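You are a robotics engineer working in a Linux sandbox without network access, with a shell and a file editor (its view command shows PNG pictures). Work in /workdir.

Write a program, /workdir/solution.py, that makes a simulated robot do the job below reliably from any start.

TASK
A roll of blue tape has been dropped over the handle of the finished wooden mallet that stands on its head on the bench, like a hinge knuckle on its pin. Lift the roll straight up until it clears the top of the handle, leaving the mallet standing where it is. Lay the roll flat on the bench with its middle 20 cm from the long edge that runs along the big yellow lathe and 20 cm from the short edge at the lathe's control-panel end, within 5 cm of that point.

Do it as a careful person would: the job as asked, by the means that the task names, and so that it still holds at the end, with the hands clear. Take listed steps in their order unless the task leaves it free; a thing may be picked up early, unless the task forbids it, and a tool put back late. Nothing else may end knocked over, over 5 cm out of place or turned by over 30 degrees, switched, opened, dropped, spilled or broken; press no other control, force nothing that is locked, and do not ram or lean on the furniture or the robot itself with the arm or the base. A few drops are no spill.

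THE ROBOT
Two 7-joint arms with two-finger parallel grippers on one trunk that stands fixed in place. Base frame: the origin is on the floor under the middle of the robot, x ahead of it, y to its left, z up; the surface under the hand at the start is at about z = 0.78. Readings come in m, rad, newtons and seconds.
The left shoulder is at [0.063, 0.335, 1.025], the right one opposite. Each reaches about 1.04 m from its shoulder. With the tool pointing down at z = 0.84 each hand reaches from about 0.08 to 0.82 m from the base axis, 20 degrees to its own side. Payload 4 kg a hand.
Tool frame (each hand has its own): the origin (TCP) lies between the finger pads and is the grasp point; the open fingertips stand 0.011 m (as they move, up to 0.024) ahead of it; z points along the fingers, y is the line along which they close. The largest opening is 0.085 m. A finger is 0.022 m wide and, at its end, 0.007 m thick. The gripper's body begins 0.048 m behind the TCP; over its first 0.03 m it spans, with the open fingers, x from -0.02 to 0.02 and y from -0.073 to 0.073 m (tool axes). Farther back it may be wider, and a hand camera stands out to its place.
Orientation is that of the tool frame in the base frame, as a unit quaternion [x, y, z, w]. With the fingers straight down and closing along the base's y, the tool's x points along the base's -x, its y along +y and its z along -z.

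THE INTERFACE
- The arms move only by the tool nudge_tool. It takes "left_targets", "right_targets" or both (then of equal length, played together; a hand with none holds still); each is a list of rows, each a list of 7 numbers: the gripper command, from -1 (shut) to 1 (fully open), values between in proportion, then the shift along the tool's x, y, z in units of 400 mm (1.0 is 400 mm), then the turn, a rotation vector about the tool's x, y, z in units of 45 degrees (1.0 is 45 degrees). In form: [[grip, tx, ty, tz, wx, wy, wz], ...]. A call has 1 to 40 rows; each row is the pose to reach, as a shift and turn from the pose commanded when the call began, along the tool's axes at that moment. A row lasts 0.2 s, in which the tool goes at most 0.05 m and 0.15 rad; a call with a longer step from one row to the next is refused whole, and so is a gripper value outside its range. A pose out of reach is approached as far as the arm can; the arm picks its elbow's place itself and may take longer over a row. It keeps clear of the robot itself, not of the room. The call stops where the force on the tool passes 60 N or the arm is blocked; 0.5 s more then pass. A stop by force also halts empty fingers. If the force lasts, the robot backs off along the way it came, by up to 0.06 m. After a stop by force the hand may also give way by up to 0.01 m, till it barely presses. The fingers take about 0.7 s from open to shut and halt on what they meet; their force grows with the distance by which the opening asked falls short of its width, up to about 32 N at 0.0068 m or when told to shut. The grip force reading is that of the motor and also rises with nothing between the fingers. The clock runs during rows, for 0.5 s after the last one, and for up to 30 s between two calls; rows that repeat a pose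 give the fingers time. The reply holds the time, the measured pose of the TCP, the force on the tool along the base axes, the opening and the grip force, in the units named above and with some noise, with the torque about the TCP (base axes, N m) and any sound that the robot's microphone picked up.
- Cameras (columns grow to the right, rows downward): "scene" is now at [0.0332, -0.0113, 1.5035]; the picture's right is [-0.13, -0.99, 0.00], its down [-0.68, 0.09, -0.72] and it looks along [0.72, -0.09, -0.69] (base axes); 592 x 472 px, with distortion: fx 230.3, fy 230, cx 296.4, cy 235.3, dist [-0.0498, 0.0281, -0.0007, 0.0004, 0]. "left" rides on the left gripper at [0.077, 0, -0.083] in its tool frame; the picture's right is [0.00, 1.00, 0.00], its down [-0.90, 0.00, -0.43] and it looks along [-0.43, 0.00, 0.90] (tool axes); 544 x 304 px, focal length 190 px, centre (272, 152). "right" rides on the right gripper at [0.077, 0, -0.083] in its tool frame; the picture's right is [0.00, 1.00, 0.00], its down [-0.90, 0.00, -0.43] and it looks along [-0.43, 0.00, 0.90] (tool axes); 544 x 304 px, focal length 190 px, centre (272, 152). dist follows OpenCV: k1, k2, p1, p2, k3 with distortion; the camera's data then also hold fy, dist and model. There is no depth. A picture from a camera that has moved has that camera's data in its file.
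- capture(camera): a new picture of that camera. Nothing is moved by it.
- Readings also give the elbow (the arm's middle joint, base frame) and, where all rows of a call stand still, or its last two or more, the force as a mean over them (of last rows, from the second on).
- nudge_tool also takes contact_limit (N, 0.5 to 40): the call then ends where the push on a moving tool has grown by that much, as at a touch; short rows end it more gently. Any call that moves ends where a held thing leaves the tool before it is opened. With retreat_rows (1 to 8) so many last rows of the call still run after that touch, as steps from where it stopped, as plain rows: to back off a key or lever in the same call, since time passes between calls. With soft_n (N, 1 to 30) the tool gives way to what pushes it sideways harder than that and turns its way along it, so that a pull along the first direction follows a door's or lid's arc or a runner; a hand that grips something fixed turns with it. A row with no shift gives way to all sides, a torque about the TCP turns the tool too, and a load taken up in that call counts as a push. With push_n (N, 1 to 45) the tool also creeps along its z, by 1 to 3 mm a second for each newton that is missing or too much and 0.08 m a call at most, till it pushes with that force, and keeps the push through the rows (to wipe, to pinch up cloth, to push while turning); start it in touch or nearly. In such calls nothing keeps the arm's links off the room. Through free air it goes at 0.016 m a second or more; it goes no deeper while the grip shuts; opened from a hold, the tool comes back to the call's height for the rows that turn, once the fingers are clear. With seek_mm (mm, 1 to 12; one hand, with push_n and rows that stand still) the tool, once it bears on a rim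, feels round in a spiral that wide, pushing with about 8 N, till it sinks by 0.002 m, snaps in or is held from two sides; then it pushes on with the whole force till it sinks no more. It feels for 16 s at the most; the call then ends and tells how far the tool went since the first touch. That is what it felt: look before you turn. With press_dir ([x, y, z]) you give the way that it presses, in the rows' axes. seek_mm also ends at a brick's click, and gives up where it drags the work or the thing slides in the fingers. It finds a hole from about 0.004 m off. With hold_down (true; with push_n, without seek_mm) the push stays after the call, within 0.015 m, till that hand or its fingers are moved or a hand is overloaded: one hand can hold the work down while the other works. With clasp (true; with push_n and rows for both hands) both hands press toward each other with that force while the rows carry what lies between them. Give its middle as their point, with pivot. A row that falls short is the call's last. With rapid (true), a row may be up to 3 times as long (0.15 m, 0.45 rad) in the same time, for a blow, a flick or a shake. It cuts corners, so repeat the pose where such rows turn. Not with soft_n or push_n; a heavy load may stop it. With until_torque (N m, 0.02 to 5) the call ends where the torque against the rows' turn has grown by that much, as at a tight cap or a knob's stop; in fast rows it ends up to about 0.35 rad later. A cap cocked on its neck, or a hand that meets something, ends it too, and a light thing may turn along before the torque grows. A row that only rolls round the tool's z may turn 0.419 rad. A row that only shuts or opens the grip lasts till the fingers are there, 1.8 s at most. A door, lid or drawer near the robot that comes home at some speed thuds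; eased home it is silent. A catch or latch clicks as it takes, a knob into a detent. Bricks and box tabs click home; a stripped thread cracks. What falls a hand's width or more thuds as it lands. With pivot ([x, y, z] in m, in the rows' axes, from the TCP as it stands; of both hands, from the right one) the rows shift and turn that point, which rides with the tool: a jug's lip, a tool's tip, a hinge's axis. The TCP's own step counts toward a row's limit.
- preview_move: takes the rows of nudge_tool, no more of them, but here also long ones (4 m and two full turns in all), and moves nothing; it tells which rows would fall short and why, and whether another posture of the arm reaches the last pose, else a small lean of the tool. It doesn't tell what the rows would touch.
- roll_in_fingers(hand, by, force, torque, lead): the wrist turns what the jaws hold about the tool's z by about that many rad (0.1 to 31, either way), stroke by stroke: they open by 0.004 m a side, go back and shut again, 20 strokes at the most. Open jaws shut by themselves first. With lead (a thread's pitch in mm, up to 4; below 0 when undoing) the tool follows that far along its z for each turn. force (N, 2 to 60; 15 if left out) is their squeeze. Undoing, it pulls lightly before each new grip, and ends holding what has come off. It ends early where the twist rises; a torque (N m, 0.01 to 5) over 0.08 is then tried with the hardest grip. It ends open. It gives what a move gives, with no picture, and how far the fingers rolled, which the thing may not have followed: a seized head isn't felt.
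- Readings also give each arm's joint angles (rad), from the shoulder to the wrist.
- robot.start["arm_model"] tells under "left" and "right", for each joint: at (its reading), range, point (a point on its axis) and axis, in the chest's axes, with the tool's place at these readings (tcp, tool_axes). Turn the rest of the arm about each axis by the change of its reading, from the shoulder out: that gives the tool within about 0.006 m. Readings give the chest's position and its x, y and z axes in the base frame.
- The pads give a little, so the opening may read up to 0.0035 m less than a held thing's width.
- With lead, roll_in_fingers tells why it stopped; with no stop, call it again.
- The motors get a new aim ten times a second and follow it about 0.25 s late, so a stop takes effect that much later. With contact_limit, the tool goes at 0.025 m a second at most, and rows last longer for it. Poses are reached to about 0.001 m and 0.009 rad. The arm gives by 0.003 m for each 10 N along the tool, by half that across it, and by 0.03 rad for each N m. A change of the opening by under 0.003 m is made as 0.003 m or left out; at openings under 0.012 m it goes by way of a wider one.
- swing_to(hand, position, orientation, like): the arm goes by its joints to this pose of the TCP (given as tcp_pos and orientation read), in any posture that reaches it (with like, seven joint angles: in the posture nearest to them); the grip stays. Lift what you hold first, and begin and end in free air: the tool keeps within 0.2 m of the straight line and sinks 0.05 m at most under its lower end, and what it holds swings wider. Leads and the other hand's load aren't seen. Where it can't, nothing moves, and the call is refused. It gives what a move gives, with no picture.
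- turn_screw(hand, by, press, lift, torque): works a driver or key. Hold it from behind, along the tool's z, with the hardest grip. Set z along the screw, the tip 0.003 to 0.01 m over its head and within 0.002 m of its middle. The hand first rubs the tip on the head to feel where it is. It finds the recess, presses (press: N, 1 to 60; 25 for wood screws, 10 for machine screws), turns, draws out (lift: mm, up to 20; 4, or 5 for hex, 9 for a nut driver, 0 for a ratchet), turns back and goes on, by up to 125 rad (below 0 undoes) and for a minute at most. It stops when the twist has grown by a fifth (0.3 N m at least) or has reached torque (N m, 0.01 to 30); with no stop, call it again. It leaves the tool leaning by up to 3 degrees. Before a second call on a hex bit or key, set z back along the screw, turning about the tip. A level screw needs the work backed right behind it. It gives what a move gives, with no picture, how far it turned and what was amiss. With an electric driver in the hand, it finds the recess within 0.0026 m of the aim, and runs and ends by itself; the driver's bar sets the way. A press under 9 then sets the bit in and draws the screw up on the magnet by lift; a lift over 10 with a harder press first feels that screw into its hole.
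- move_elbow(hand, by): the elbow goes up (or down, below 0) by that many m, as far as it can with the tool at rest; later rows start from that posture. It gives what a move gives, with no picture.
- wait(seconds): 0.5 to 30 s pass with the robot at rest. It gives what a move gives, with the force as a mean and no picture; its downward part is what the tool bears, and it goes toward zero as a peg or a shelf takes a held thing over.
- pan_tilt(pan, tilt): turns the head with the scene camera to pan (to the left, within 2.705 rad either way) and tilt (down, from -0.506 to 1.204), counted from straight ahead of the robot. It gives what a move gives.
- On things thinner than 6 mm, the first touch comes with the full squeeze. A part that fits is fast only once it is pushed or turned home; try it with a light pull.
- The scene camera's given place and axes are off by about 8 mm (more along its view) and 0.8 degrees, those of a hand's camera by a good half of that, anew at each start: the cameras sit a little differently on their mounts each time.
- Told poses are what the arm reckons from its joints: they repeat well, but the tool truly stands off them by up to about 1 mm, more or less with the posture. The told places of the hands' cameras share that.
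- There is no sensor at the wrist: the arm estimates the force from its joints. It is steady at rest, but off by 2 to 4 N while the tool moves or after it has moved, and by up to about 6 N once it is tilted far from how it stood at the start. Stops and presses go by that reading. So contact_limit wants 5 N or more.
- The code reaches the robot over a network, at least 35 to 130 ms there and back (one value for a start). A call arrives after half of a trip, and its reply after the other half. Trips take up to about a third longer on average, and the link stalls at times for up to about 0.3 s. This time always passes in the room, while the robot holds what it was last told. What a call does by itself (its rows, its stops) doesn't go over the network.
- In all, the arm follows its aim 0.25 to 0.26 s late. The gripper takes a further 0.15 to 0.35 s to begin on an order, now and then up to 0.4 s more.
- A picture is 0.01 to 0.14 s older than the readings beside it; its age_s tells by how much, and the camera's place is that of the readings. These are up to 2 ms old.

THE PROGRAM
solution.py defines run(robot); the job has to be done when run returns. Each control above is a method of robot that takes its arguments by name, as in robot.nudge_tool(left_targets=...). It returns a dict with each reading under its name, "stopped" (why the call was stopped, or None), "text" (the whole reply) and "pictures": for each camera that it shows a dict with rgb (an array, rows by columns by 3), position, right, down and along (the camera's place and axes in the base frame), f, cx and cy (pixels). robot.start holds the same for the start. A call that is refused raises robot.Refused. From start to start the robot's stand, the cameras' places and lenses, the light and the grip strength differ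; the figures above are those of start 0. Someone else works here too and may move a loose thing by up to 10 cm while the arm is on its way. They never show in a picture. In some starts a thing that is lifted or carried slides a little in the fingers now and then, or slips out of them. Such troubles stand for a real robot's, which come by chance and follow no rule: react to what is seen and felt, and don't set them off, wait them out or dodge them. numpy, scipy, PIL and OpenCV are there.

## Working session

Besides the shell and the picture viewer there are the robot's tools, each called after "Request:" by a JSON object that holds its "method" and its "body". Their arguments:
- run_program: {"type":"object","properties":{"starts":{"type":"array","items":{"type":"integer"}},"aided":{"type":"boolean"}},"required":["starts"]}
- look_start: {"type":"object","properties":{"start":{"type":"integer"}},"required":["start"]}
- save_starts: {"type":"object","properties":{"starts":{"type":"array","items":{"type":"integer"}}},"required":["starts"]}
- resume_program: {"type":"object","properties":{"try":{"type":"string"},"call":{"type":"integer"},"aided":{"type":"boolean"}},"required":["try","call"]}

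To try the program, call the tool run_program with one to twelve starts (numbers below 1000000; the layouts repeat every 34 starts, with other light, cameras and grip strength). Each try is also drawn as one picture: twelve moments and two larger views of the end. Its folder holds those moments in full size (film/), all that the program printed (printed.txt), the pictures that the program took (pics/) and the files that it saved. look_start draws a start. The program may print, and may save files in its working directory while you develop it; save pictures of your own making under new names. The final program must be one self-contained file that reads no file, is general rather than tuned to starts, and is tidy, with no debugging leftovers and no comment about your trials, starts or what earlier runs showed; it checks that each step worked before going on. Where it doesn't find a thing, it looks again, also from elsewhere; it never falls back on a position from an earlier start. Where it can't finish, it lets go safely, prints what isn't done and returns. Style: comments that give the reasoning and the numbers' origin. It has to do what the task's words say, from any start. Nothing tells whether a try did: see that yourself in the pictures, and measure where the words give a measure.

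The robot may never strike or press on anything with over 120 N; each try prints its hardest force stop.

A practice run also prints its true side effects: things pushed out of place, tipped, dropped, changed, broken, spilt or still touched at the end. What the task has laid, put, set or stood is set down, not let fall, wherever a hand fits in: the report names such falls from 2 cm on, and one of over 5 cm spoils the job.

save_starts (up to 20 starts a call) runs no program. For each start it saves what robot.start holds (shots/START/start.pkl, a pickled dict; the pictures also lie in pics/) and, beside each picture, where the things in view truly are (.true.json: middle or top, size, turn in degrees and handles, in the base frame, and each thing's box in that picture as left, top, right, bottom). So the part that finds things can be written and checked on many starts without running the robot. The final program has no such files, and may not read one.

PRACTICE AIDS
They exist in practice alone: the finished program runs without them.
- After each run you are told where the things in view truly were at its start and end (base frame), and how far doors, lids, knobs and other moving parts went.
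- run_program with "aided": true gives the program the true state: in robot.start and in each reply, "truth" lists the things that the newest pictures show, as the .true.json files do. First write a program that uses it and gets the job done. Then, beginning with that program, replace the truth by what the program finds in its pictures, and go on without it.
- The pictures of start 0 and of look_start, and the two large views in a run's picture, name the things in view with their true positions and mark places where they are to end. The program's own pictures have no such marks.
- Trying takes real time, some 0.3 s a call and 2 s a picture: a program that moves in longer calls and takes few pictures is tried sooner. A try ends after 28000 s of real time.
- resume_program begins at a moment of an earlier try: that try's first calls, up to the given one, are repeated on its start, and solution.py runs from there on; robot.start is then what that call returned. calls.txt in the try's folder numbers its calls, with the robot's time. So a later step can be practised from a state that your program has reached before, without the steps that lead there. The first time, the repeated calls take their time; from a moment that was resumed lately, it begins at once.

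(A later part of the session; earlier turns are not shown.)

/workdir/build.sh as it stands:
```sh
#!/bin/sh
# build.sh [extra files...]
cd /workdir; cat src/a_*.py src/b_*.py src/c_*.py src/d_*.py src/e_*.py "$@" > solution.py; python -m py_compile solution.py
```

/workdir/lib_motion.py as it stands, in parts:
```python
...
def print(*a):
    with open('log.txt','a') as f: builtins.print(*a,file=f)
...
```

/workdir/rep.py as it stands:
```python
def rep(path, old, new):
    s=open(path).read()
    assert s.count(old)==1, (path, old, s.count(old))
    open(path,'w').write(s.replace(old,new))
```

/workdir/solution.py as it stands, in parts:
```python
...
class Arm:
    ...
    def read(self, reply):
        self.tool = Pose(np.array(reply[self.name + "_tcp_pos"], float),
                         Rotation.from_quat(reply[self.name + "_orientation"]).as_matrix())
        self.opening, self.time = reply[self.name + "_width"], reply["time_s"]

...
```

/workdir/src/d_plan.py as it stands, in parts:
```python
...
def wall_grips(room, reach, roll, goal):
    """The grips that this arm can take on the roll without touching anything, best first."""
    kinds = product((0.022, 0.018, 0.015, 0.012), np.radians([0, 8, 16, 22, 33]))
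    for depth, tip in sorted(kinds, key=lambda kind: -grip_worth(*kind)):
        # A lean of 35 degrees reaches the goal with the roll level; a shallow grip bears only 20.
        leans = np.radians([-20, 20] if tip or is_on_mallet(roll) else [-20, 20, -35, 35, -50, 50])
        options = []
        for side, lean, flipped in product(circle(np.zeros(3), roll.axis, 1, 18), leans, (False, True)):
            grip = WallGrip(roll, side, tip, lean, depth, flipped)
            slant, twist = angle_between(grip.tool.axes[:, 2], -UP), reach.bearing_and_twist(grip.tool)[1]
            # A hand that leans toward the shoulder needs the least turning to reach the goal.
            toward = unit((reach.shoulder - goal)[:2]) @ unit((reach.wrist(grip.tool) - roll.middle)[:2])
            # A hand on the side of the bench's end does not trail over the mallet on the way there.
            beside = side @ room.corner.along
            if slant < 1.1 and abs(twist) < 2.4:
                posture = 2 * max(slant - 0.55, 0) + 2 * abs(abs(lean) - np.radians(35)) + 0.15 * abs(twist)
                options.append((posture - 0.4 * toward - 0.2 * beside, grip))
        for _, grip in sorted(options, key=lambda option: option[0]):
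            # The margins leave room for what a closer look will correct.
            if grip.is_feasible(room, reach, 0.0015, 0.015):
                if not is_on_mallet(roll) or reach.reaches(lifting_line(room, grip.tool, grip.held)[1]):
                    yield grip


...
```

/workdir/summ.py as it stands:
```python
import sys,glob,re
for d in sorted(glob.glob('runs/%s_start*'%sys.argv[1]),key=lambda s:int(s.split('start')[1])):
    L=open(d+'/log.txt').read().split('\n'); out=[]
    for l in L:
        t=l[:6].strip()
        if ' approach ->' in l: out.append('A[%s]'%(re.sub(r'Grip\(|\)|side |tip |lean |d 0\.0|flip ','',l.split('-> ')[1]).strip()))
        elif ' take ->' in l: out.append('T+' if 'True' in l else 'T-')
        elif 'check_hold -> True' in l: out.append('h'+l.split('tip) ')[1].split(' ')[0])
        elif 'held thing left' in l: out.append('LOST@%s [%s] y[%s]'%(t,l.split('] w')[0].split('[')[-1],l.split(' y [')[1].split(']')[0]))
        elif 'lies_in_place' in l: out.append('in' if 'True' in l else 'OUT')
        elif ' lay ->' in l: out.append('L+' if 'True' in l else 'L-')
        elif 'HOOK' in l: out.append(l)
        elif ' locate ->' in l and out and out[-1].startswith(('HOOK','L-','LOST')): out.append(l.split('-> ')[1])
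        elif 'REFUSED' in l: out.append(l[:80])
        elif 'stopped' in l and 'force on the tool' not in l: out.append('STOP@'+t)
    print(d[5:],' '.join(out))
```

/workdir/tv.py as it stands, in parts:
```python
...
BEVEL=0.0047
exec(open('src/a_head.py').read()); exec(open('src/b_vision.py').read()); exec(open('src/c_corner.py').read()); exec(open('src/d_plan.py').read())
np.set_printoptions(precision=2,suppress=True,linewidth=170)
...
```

```bash
cd /workdir && python summ.py 026 | cut -c1-400; for s in 1 5 39 35 73 69; do echo -n "$s: "; grep find_roll runs/026_start$s/log.txt | tail -7 | sed -E 's/.*Roll\(\[([^]]*)\].*true tilt ([0-9]+).*/[\1]\2/' | tr -s ' ' | tr '\n' ' '; echo; done
```

```text
026_start1 A[80 22 20 15 0] T+ h9.4 h9.5 h9.7 L+ OUT A[80 0 35 22 0] T+ h15.7 h15.6 h15.9 h15.5 h15.6 L+ in in in
026_start5 A[80 22 20 15 0] T+ h12.9 LOST@37.3 [0.7972, 0.0615, 0.9529] y[-0.13 -0.94  0.31] L- Roll([ 0.7925 -0.0828  0.7896] tilt 0.0)  A[60 0 35 18 0] T+ LOST@48.1 [0.8085, -0.0322, 0.859] y[-0.5  -0.87  0.01] Roll([ 0.7961 -0.0729  0.7934] tilt 3.0)  A[80 0 35 22 0] T+ h15.7 h16.0 h16.2 h15.7 h15.5 L+ in in in
026_start35 A[80 22 20 15 0] T+ h10.8 h11.0 h11.2 L+ OUT A[80 0 35 18 0] T+ h11.5 h11.3 h11.7 h11.0 h10.9 L+ in in in
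026_start39 A[80 22 20 15 0] T+ h12.2 h12.5 h12.4 L+ OUT A[80 0 35 22 0] T+ h14.8 h14.7 h15.3 h14.3 h14.3 L+ in in in
026_start69 A[80 22 20 15 0] T+ h12.9 h13.3 h13.6 L+ OUT A[80 0 35 22 0] T+ h15.5 h15.2 h15.4 h14.9 h14.7 L+ in in in
026_start73 A[80 22 20 15 0] T+ h11.9 h12.0 h12.0 L+ OUT A[80 0 35 22 0] T+ h15.1 h15.1 h15.2 h14.8 h14.9 L+ in in in
1: [0.8436 0.0189 0.8373]1 [0.8436 0.0185 0.7928]1 [ 0.7951 -0.0212 0.7928]1 [ 0.796 -0.0206 0.7917]0 [ 0.7956 -0.0201 0.7922]0 [ 0.7957 -0.0201 0.7922]0 [ 0.7957 -0.0201 0.7922]0 
5: [ 0.8377 -0.0313 0.8385]1 [ 0.8377 -0.032 0.7924]1 [ 0.798 -0.0234 0.7922]1 [ 0.7978 -0.0235 0.7921]1 [ 0.7967 -0.0229 0.7921]0 [ 0.7967 -0.023 0.792 ]0 [ 0.7967 -0.023 0.7921]0 
39: [ 0.8364 -0.0298 0.8384]1 [ 0.8361 -0.0292 0.7918]1 [ 0.797 -0.0199 0.7914]1 [ 0.7959 -0.0216 0.7912]1 [ 0.7996 -0.0159 0.7921]0 [ 0.7996 -0.016 0.7913]0 [ 0.7996 -0.016 0.7913]0 
35: [0.8495 0.0311 0.8371]0 [0.8507 0.03 0.7898]1 [ 0.7935 -0.0245 0.7891]0 [ 0.795 -0.0255 0.7894]0 [ 0.7947 -0.0255 0.7896]0 [ 0.7949 -0.0254 0.7896]0 [ 0.7949 -0.0254 0.7896]0 
73: [0.8384 0.0004 0.8377]1 [0.8391 0.0017 0.792 ]0 [ 0.7982 -0.0223 0.7917]0 [ 0.7987 -0.0232 0.7917]0 [ 0.7979 -0.0232 0.792 ]0 [ 0.798 -0.023 0.792]0 [ 0.798 -0.0231 0.792 ]0 
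69: [ 0.8408 -0.0217 0.8371]1 [ 0.8407 -0.0211 0.7937]1 [ 0.7992 -0.0216 0.7933]1 [ 0.8013 -0.0219 0.7931]1 [ 0.8005 -0.0214 0.7926]0 [ 0.8004 -0.0214 0.7925]0 [ 0.8004 -0.0213 0.7925]0 
```

```bash
cd /workdir && python - <<'EOF'
from rep import rep
rep('src/d_plan.py','''        # A lean of 35 degrees reaches the goal with the roll level; a shallow grip bears only 20.
''','''        # Leaning 35 degrees the hand reaches the goal with the roll level, and at 50 a roll that has
        # fallen far away. On the mallet or beside it the pads go in too little for more than 20.
''')
EOF
cat hook3.py; cat hook2.py
```

```text
import os
def hook(robot):
    s=int(os.getcwd().split('start')[-1])
    T={54:('air',0.0),55:('air',0.5),56:('put',0.17,-0.13,0),57:('put',0.13,-0.12,0),
       58:('put',-0.06,-0.14,1),59:('put',0.12,-0.10,1),60:('put',0.17,-0.10,1),61:('put',-0.14,0.0,1)}
    what=T[54+(s-54)%8]; done=[]
    lay=Job.lay
    def lay2(self,held):
        if done: return lay(self,held)
        done.append(1); arm=self.arm
        if what[0]=='air':
            end=shifted(next(layings(self.room,arm.reach,arm.tool,held,self.goal)),CARRY_HEIGHT*UP)
            a,b=descent(arm.tool,end,held); self.travel(a,0,held)
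            if what[1]: L=arm.reach.line(a,b); arm.follow(L[:len(L)//2])
            arm.set_opening(0.03); arm.wait(0.5); log('HOOK drop'); return False
        for shrink in (0,0.02,0.04,0.06):
            spot=self.room.mallet+(what[1]-shrink*(what[1]>0.1),what[2],0)
            if any(self.travel(shifted(p,0.035*UP),0,held) for p in islice(layings(self.room,arm.reach,arm.tool,held,spot),8)): break
        else: log('HOOK unreachable')
        arm.set_opening(0.034); arm.move(shifted(arm.tool,0.05*UP)); log('HOOK drop')
        if what[3]:
            g=globals(); wg=g['wall_grips']
            def wg2(room,reach,roll,goal):
                return iter(()) if reach is self.left.reach and len(done)<2 else wg(room,reach,roll,goal)
            g['wall_grips']=wg2
            lb=Job.lift_from_bench
            def lb2(self,held): done.append(1); return lb(self,held)
            Job.lift_from_bench=lb2
        return False
    Job.lay=lay2


import os
def hook(robot):
    s=int(os.getcwd().split('start')[-1])
    # (dx, dy from mallet, height of ring above bench, extra tilt deg) or 'handle'
    T={24:'handle',25:'handle',26:'top',27:(0.17,0.05,0.2,0),28:(0.33,-0.10,0.06,0),29:(0.15,-0.22,0.05,0),
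       30:(-0.14,0.03,0.05,0),31:(0.02,0.125,0.05,0),32:(0.11,0.03,0.3,0),33:(0.05,-0.14,0.15,0),
       34:'handle',35:'handle',36:'top',37:(0.12,0.03,0.3,0),38:(0.2,0.06,0.13,0),39:(0.12,-0.32,0.06,0),40:(0.105,0.0,0.13,0),41:(0.0,0.12,0.12,0)}
    what=T[s]; done=[]
    lay,lift=Job.lay,Job.lift_off
    def lift2(self,held):
        if what=='handle' and not done:
            done.append(1); arm=self.arm; low,high=lifting_line(self.room,arm.tool,held)
            arm.follow(arm.reach.line(arm.tool,low,0.01)+arm.reach.line(low,shifted(low,(0.04+0.04*(s%3))*UP),0.03)); arm.set_opening(0.03); arm.wait(1); log('HOOK drop'); return None
        return lift(self,held)
    def lay2(self,held):
        if what!='handle' and not done:
            done.append(1); arm=self.arm
            if what!='top':
                for p in islice(layings(self.room,arm.reach,arm.tool,held,self.room.mallet+(what[0],what[1],0)),6):
                    if self.travel(shifted(p,what[2]*UP),0,held): break
                else: log('HOOK unreachable')
            arm.set_opening(0.035); arm.wait(0.5); log('HOOK drop'); return False
        return lay(self,held)
    Job.lift_off,Job.lay=lift2,lay2
```

```bash
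cd /workdir && sed -i "s/54:('air',0.0),55:('air',0.5)/54:('put',0.02,0.125,0),55:('put',0.12,0.17,0)/" hook3.py && ./build.sh debug.py hook3.py
```

```text
(no output)
```

Request:
{"method": "run_program", "body": {"starts": [54,55,56,57,58,59,60,61], "aided": true}}

```text
start 54: the program ran to its end; ended at 65 s after 49 calls; force stops 0; side effects: none; picture: runs/027_start54/film.png
truly, at the start (base frame, m): masking tape middle [0.58, -0.07, 0.91], turned -90.0 degrees; turning bench top [0.76, -0.445, 0.78], turned -90.0 degrees; finished carving mallet middle [0.58, -0.07, 0.92], turned -90.0 degrees; centre punch middle [0.567, -0.328, 0.786], turned -86.0 degrees
truly, at the end (base frame, m): masking tape middle [0.798, -0.021, 0.792], turned -94.0 degrees; turning bench top [0.76, -0.445, 0.78], turned -90.0 degrees; finished carving mallet middle [0.58, -0.07, 0.92], turned -90.0 degrees; tool rest lock lever middle [1.034, -0.1, 0.981], turned to 0.0 degrees (shut 0.0, open 90.0); tool rest middle [1.106, -0.097, 1.098], turned to 0.0 degrees (shut -25.0, open 25.0); tool rest post middle [1.093, -0.1, 0.993], slid to -0.0 (shut -0.024, open 0.025); stop button middle [1.084, 0.232, 1.085], slid to -0.0 (shut 0.0, open 0.004); banjo lock lever middle [1.023, -0.19, 0.895], turned to -0.0 degrees (shut 0.0, open 50.0)
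truly, parts that move: tool rest lock lever turns from 0 (shut) to 90 (open) degrees: 0 at the start, 0 to 0 on the way, 0 at the end; tool rest turns from -25 (shut) to 25 (open) degrees: 0 at the start, 0 to 0 on the way, 0 at the end; tool rest post slides from -24 (shut) to 25 (open) mm: -0 at the start, -0 to -0 on the way, -0 at the end; direction knob turns from -30 (shut) to 30 (open) degrees: -30 at the start, -30 to -30 on the way, -30 at the end; banjo lock lever turns from 0 (shut) to 50 (open) degrees: -0 at the start, -0 to -0 on the way, -0 at the end; stop button slides from 0 (shut) to 4 (open) mm: -0 at the start, -0 to -0 on the way, -0 at the end; caliper leg turns from 0 (shut) to 45 (open) degrees: 0 at the start, 0 to 0 on the way, 0 at the end; left bench drawer slides from 0 (shut) to 340 (open) mm: 0 at the start, 0 to 0 on the way, 0 at the end
The roll has slipped from the fingers; looking for it.
The roll lies flat at its place.

start 55: the program ran to its end; ended at 63 s after 49 calls; force stops 0; side effects: none; picture: runs/027_start55/film.png
truly, at the start (base frame, m): masking tape middle [0.53, -0.02, 0.91], turned -90.0 degrees; turning bench top [0.71, -0.395, 0.78], turned -90.0 degrees; finished carving mallet middle [0.53, -0.02, 0.92], turned -90.0 degrees
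truly, at the end (base frame, m): masking tape middle [0.752, 0.033, 0.793], turned -98.0 degrees; turning bench top [0.71, -0.395, 0.78], turned -90.0 degrees; finished carving mallet middle [0.53, -0.02, 0.92], turned -90.0 degrees; tool rest lock lever middle [0.984, -0.05, 0.981], turned to 0.0 degrees (shut 0.0, open 90.0); tool rest middle [1.056, -0.047, 1.098], turned to -0.0 degrees (shut -25.0, open 25.0); tool rest post middle [1.043, -0.05, 0.993], slid to -0.0 (shut -0.024, open 0.025); stop button middle [1.034, 0.282, 1.085], slid to -0.0 (shut 0.0, open 0.004); banjo lock lever middle [0.973, -0.14, 0.895], turned to -0.0 degrees (shut 0.0, open 50.0); coarse sanding block middle [0.53, -0.49, 0.795], turned -94.0 degrees
truly, parts that move: tool rest lock lever turns from 0 (shut) to 90 (open) degrees: 0 at the start, 0 to 0 on the way, 0 at the end; tool rest turns from -25 (shut) to 25 (open) degrees: 0 at the start, 0 to 0 on the way, -0 at the end; tool rest post slides from -24 (shut) to 25 (open) mm: -0 at the start, -0 to -0 on the way, -0 at the end; direction knob turns from -30 (shut) to 30 (open) degrees: -30 at the start, -30 to -30 on the way, -30 at the end; stop button slides from 0 (shut) to 4 (open) mm: -0 at the start, -0 to -0 on the way, -0 at the end; banjo lock lever turns from 0 (shut) to 50 (open) degrees: -0 at the start, -0 to -0 on the way, -0 at the end; caliper leg turns from 0 (shut) to 45 (open) degrees: 0 at the start, 0 to 0 on the way, 0 at the end; left bench drawer slides from 0 (shut) to 340 (open) mm: 0 at the start, 0 to 0 on the way, 0 at the end
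The roll has slipped from the fingers; looking for it.
The roll lies flat at its place.

start 56: the program ran to its end; ended at 70 s after 51 calls; force stops 0; side effects: none; picture: runs/027_start56/film.png
truly, at the start (base frame, m): masking tape middle [0.58, -0.02, 0.91], turned -90.0 degrees; turning bench top [0.76, -0.395, 0.78], turned -90.0 degrees; finished carving mallet middle [0.58, -0.02, 0.92], turned -90.0 degrees
truly, at the end (base frame, m): masking tape middle [0.794, 0.024, 0.792], turned -131.0 degrees; turning bench top [0.76, -0.395, 0.78], turned -90.0 degrees; finished carving mallet middle [0.58, -0.02, 0.92], turned -90.0 degrees; tool rest lock lever middle [1.034, -0.05, 0.981], turned to 0.0 degrees (shut 0.0, open 90.0); tool rest middle [1.106, -0.047, 1.098], turned to 0.0 degrees (shut -25.0, open 25.0); tool rest post middle [1.093, -0.05, 0.993], slid to -0.0 (shut -0.024, open 0.025); banjo lock lever middle [1.023, -0.14, 0.895], turned to -0.0 degrees (shut 0.0, open 50.0); stop button middle [1.084, 0.282, 1.085], slid to -0.0 (shut 0.0, open 0.004)
truly, parts that move: tool rest lock lever turns from 0 (shut) to 90 (open) degrees: 0 at the start, 0 to 0 on the way, 0 at the end; tool rest turns from -25 (shut) to 25 (open) degrees: 0 at the start, 0 to 0 on the way, 0 at the end; tool rest post slides from -24 (shut) to 25 (open) mm: -0 at the start, -0 to -0 on the way, -0 at the end; banjo lock lever turns from 0 (shut) to 50 (open) degrees: -0 at the start, -0 to -0 on the way, -0 at the end; caliper leg turns from 0 (shut) to 45 (open) degrees: 0 at the start, 0 to 0 on the way, 0 at the end; left bench drawer slides from 0 (shut) to 340 (open) mm: 0 at the start, 0 to 0 on the way, 0 at the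 end; tool rest banjo slides from -30 (shut) to 70 (open) mm: -0 at the start, -0 to -0 on the way, -0 at the end; stop button slides from 0 (shut) to 4 (open) mm: -0 at the start, -0 to -0 on the way, -0 at the end
The roll has slipped from the fingers; looking for it.
The roll lies flat at its place.

start 57: the program ran to its end; ended at 74 s after 49 calls; force stops 0; side effects: none; picture: runs/027_start57/film.png
truly, at the start (base frame, m): masking tape middle [0.58, -0.07, 0.91], turned -90.0 degrees; turning bench top [0.76, -0.445, 0.78], turned -90.0 degrees; finished carving mallet middle [0.58, -0.07, 0.92], turned -90.0 degrees
truly, at the end (base frame, m): masking tape middle [0.8, -0.023, 0.792], turned 9.0 degrees; turning bench top [0.76, -0.445, 0.78], turned -90.0 degrees; finished carving mallet middle [0.58, -0.071, 0.92], turned -90.0 degrees; tool rest lock lever middle [1.034, -0.1, 0.981], turned to 0.0 degrees (shut 0.0, open 90.0); tool rest middle [1.106, -0.097, 1.098], turned to -0.0 degrees (shut -25.0, open 25.0); tool rest post middle [1.093, -0.1, 0.993], slid to -0.0 (shut -0.024, open 0.025); stop button middle [1.084, 0.232, 1.085], slid to -0.0 (shut 0.0, open 0.004); banjo lock lever middle [1.023, -0.19, 0.895], turned to -0.0 degrees (shut 0.0, open 50.0); start button middle [1.084, 0.285, 1.085], slid to -0.0 (shut 0.0, open 0.004)
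truly, parts that move: tool rest lock lever turns from 0 (shut) to 90 (open) degrees: 0 at the start, 0 to 0 on the way, 0 at the end; tool rest turns from -25 (shut) to 25 (open) degrees: 0 at the start, 0 to 0 on the way, -0 at the end; tool rest post slides from -24 (shut) to 25 (open) mm: -0 at the start, -0 to -0 on the way, -0 at the end; direction knob turns from -30 (shut) to 30 (open) degrees: -30 at the start, -30 to -30 on the way, -30 at the end; stop button slides from 0 (shut) to 4 (open) mm: -0 at the start, -0 to -0 on the way, -0 at the end; banjo lock lever turns from 0 (shut) to 50 (open) degrees: -0 at the start, -0 to -0 on the way, -0 at the end; caliper leg turns from 0 (shut) to 45 (open) degrees: 0 at the start, 0 to 0 on the way, 0 at the end; left bench drawer slides from 0 (shut) to 340 (open) mm: 0 at the start, 0 to 0 on the way, 0 at the end
The roll has slipped from the fingers; looking for it.
The roll lies flat at its place.

start 58: the program ran to its end; ended at 84 s after 54 calls; force stops 0; side effects: none; picture: runs/027_start58/film.png
truly, at the start (base frame, m): masking tape middle [0.53, -0.02, 0.91], turned -90.0 degrees; turning bench top [0.71, -0.395, 0.78], turned -90.0 degrees; finished carving mallet middle [0.53, -0.02, 0.92], turned -90.0 degrees
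truly, at the end (base frame, m): masking tape middle [0.749, 0.031, 0.792], turned -8.0 degrees; turning bench top [0.71, -0.395, 0.78], turned -90.0 degrees; finished carving mallet middle [0.53, -0.02, 0.92], turned -90.0 degrees; tool rest lock lever middle [0.984, -0.05, 0.981], turned to 0.0 degrees (shut 0.0, open 90.0); tool rest middle [1.056, -0.047, 1.098], turned to 0.0 degrees (shut -25.0, open 25.0); banjo lock lever middle [0.973, -0.14, 0.895], turned to -0.0 degrees (shut 0.0, open 50.0); outside calipers middle [0.645, -0.286, 0.781], turned -90.0 degrees; caliper leg middle [0.596, -0.262, 0.784], turned to 0.0 degrees (shut 0.0, open 45.0); roughing gouge middle [0.876, -0.18, 0.799], turned 91.0 degrees
truly, parts that move: tool rest lock lever turns from 0 (shut) to 90 (open) degrees: 0 at the start, 0 to 0 on the way, 0 at the end; tool rest turns from -25 (shut) to 25 (open) degrees: 0 at the start, 0 to 0 on the way, 0 at the end; tool rest post slides from -24 (shut) to 25 (open) mm: -0 at the start, -0 to -0 on the way, -0 at the end; direction knob turns from -30 (shut) to 30 (open) degrees: -30 at the start, -30 to -30 on the way, -30 at the end; banjo lock lever turns from 0 (shut) to 50 (open) degrees: -0 at the start, -0 to -0 on the way, -0 at the end; stop button slides from 0 (shut) to 4 (open) mm: -0 at the start, -0 to -0 on the way, -0 at the end; caliper leg turns from 0 (shut) to 45 (open) degrees: 0 at the start, 0 to 0 on the way, 0 at the end; left bench drawer slides from 0 (shut) to 340 (open) mm: 0 at the start, 0 to 0 on the way, 0 at the end
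The roll has slipped from the fingers; looking for it.
The roll lies flat at its place.

start 59: the program ran to its end; ended at 84 s after 54 calls; force stops 0; side effects: none; picture: runs/027_start59/film.png
truly, at the start (base frame, m): masking tape middle [0.58, -0.02, 0.91], turned -90.0 degrees; turning bench top [0.76, -0.395, 0.78], turned -90.0 degrees; finished carving mallet middle [0.58, -0.02, 0.92], turned -90.0 degrees
truly, at the end (base frame, m): masking tape middle [0.799, 0.03, 0.792], turned -129.0 degrees; turning bench top [0.76, -0.395, 0.78], turned -90.0 degrees; finished carving mallet middle [0.58, -0.02, 0.92], turned -90.0 degrees; tool rest lock lever middle [1.034, -0.05, 0.981], turned to 0.0 degrees (shut 0.0, open 90.0); tool rest middle [1.106, -0.047, 1.098], turned to -0.0 degrees (shut -25.0, open 25.0); banjo lock lever middle [1.023, -0.14, 0.895], turned to -0.0 degrees (shut 0.0, open 50.0); outside calipers middle [0.695, -0.286, 0.781], turned -90.0 degrees; caliper leg middle [0.646, -0.262, 0.784], turned to 0.0 degrees (shut 0.0, open 45.0); roughing gouge middle [0.926, -0.18, 0.799], turned 91.0 degrees
truly, parts that move: tool rest lock lever turns from 0 (shut) to 90 (open) degrees: 0 at the start, 0 to 0 on the way, 0 at the end; tool rest turns from -25 (shut) to 25 (open) degrees: 0 at the start, 0 to 0 on the way, -0 at the end; tool rest post slides from -24 (shut) to 25 (open) mm: -0 at the start, -0 to -0 on the way, -0 at the end; banjo lock lever turns from 0 (shut) to 50 (open) degrees: -0 at the start, -0 to -0 on the way, -0 at the end; belt cover hand nut turns from 0 (shut) to 360 (open) degrees: 0 at the start, 0 to 0 on the way, 0 at the end; caliper leg turns from 0 (shut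) to 45 (open) degrees: 0 at the start, 0 to 0 on the way, 0 at the end; left bench drawer slides from 0 (shut) to 340 (open) mm: 0 at the start, 0 to 0 on the way, 0 at the end; tool rest banjo slides from -30 (shut) to 70 (open) mm: -0 at the start, -0 to -0 on the way, -0 at the end
The roll has slipped from the fingers; looking for it.
The roll lies flat at its place.

start 60: the program ran to its end; ended at 139 s after 114 calls; force stops 0; side effects: none; picture: runs/027_start60/film.png
truly, at the start (base frame, m): masking tape middle [0.53, -0.02, 0.91], turned -90.0 degrees; turning bench top [0.71, -0.395, 0.78], turned -90.0 degrees; finished carving mallet middle [0.53, -0.02, 0.92], turned -90.0 degrees
truly, at the end (base frame, m): masking tape middle [0.744, 0.025, 0.793], turned -126.0 degrees; turning bench top [0.71, -0.395, 0.78], turned -90.0 degrees; finished carving mallet middle [0.53, -0.02, 0.92], turned -90.0 degrees; tool rest lock lever middle [0.984, -0.05, 0.981], turned to 0.0 degrees (shut 0.0, open 90.0); tool rest middle [1.056, -0.047, 1.098], turned to 0.0 degrees (shut -25.0, open 25.0); tool rest post middle [1.043, -0.05, 0.993], slid to -0.0 (shut -0.024, open 0.025); banjo lock lever middle [0.973, -0.14, 0.895], turned to -0.0 degrees (shut 0.0, open 50.0); stop button middle [1.034, 0.282, 1.085], slid to -0.0 (shut 0.0, open 0.004); coarse sanding block middle [0.53, -0.49, 0.795], turned -94.0 degrees
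truly, parts that move: tool rest lock lever turns from 0 (shut) to 90 (open) degrees: 0 at the start, 0 to 0 on the way, 0 at the end; tool rest turns from -25 (shut) to 25 (open) degrees: 0 at the start, 0 to 0 on the way, 0 at the end; tool rest post slides from -24 (shut) to 25 (open) mm: -0 at the start, -0 to -0 on the way, -0 at the end; direction knob turns from -30 (shut) to 30 (open) degrees: -30 at the start, -30 to -30 on the way, -30 at the end; stop button slides from 0 (shut) to 4 (open) mm: -0 at the start, -0 to -0 on the way, -0 at the end; banjo lock lever turns from 0 (shut) to 50 (open) degrees: -0 at the start, -0 to -0 on the way, -0 at the end; caliper leg turns from 0 (shut) to 45 (open) degrees: 0 at the start, 0 to 0 on the way, 0 at the end; left bench drawer slides from 0 (shut) to 340 (open) mm: 0 at the start, 0 to 0 on the way, 0 at the end
The roll has slipped from the fingers; looking for it.
The roll has slipped from the fingers; looking for it.
The roll has slipped from the fingers; looking for it.
The roll has slipped from the fingers; looking for it.
The roll lies flat at its place.

start 61: the program ran to its end; ended at 85 s after 54 calls; force stops 0; side effects: none; picture: runs/027_start61/film.png
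truly, at the start (base frame, m): masking tape middle [0.58, -0.02, 0.91], turned -90.0 degrees; turning bench top [0.76, -0.395, 0.78], turned -90.0 degrees; finished carving mallet middle [0.58, -0.02, 0.92], turned -90.0 degrees
truly, at the end (base frame, m): masking tape middle [0.797, 0.028, 0.792], turned -44.0 degrees; turning bench top [0.76, -0.395, 0.78], turned -90.0 degrees; finished carving mallet middle [0.58, -0.02, 0.92], turned -90.0 degrees; tool rest lock lever middle [1.034, -0.05, 0.981], turned to 0.0 degrees (shut 0.0, open 90.0); tool rest middle [1.106, -0.047, 1.098], turned to 0.0 degrees (shut -25.0, open 25.0); banjo lock lever middle [1.023, -0.14, 0.895], turned to -0.0 degrees (shut 0.0, open 50.0); outside calipers middle [0.695, -0.286, 0.781], turned -90.0 degrees; caliper leg middle [0.646, -0.262, 0.784], turned to 0.0 degrees (shut 0.0, open 45.0); roughing gouge middle [0.926, -0.18, 0.799], turned 91.0 degrees
truly, parts that move: tool rest lock lever turns from 0 (shut) to 90 (open) degrees: 0 at the start, 0 to 0 on the way, 0 at the end; tool rest turns from -25 (shut) to 25 (open) degrees: 0 at the start, 0 to 0 on the way, 0 at the end; tool rest post slides from -24 (shut) to 25 (open) mm: -0 at the start, -0 to -0 on the way, -0 at the end; banjo lock lever turns from 0 (shut) to 50 (open) degrees: -0 at the start, -0 to -0 on the way, -0 at the end; caliper leg turns from 0 (shut) to 45 (open) degrees: 0 at the start, 0 to 0 on the way, 0 at the end; left bench drawer slides from 0 (shut) to 340 (open) mm: 0 at the start, 0 to 0 on the way, 0 at the end; tool rest banjo slides from -30 (shut) to 70 (open) mm: -0 at the start, -0 to -0 on the way, -0 at the end
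The roll has slipped from the fingers; looking for it.
The roll lies flat at its place.
```

```bash
cd /workdir && python summ.py 027 | cut -c1-900 | sed -n '4p;7p'; ./build.sh; awk 'length>120' solution.py | wc -l; grep -n -i -E "debug|hook|truth|pickle|open\(|trial|start [0-9]|runs?\b" solution.py; python - <<'EOF'
import ast,re
s=open('/workdir/solution.py').read(); t=ast.parse(s)
names=[n.name for n in ast.walk(t) if isinstance(n,(ast.FunctionDef,ast.ClassDef))]+[a.asname or a.name for n in ast.walk(t) if isinstance(n,(ast.Import,ast.ImportFrom)) for a in n.names]+re.findall(r'\b[A-Z_]{4,}\b',s)
print([n for n in set(names) if len(re.findall(r'\b'+n+r'\b',s))<2])
EOF
md5sum solution.py
```

```text
027_start57 A[80 22 20 15 0] T+ h10.8 HOOK drop Roll([ 0.7145 -0.2002  0.7921] tilt 0.0)  A[-120 0 -35 22 0] T+ h11.9 h11.8 h12.2 h12.0 h12.1 L+ in in in
027_start60 A[80 22 20 15 0] T+ h11.3 HOOK drop Roll([ 0.7046 -0.128   0.7919] tilt 0.0)  A[120 0 35 22 0] T- A[140 0 35 18 0] T+ LOST@58.0 [0.6576, -0.0535, 0.8568] y[ 0.76 -0.65 -0.  ] Roll([ 0.6941 -0.0778  0.7919] tilt 0.0)  A[40 0 35 22 0] T+ h-24.8 LOST@76.9 [0.7234, -0.0301, 0.8575] y[-0.77 -0.64 -0.  ] L- Roll([ 0.6943 -0.0792  0.7937] tilt 0.0)  A[40 0 35 22 0] T+ h13.1 LOST@87.9 [0.7878, 0.0298, 0.8558] y[-0.76 -0.64  0.02] L- Roll([ 0.7248 -0.0693  0.7926] tilt 0.0)  A[60 0 35 22 0] T+ h15.4 h15.6 h15.8 h15.6 h15.6 L+ in OUT A[80 0 35 22 0] T+ h16.1 h16.1 h16.1 h15.8 h15.8 L+ in in in
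0
1082:def run(robot):
['MORPH_OPEN', 'CHAIN_APPROX_NONE', 'CC_STAT_AREA', 'MORPH_ELLIPSE', 'RETR_LIST', 'DIST_MASK_PRECISE', 'run', 'INTER_LINEAR']
68d3c7d088c4fa6234383138f67ac39e  solution.py
```

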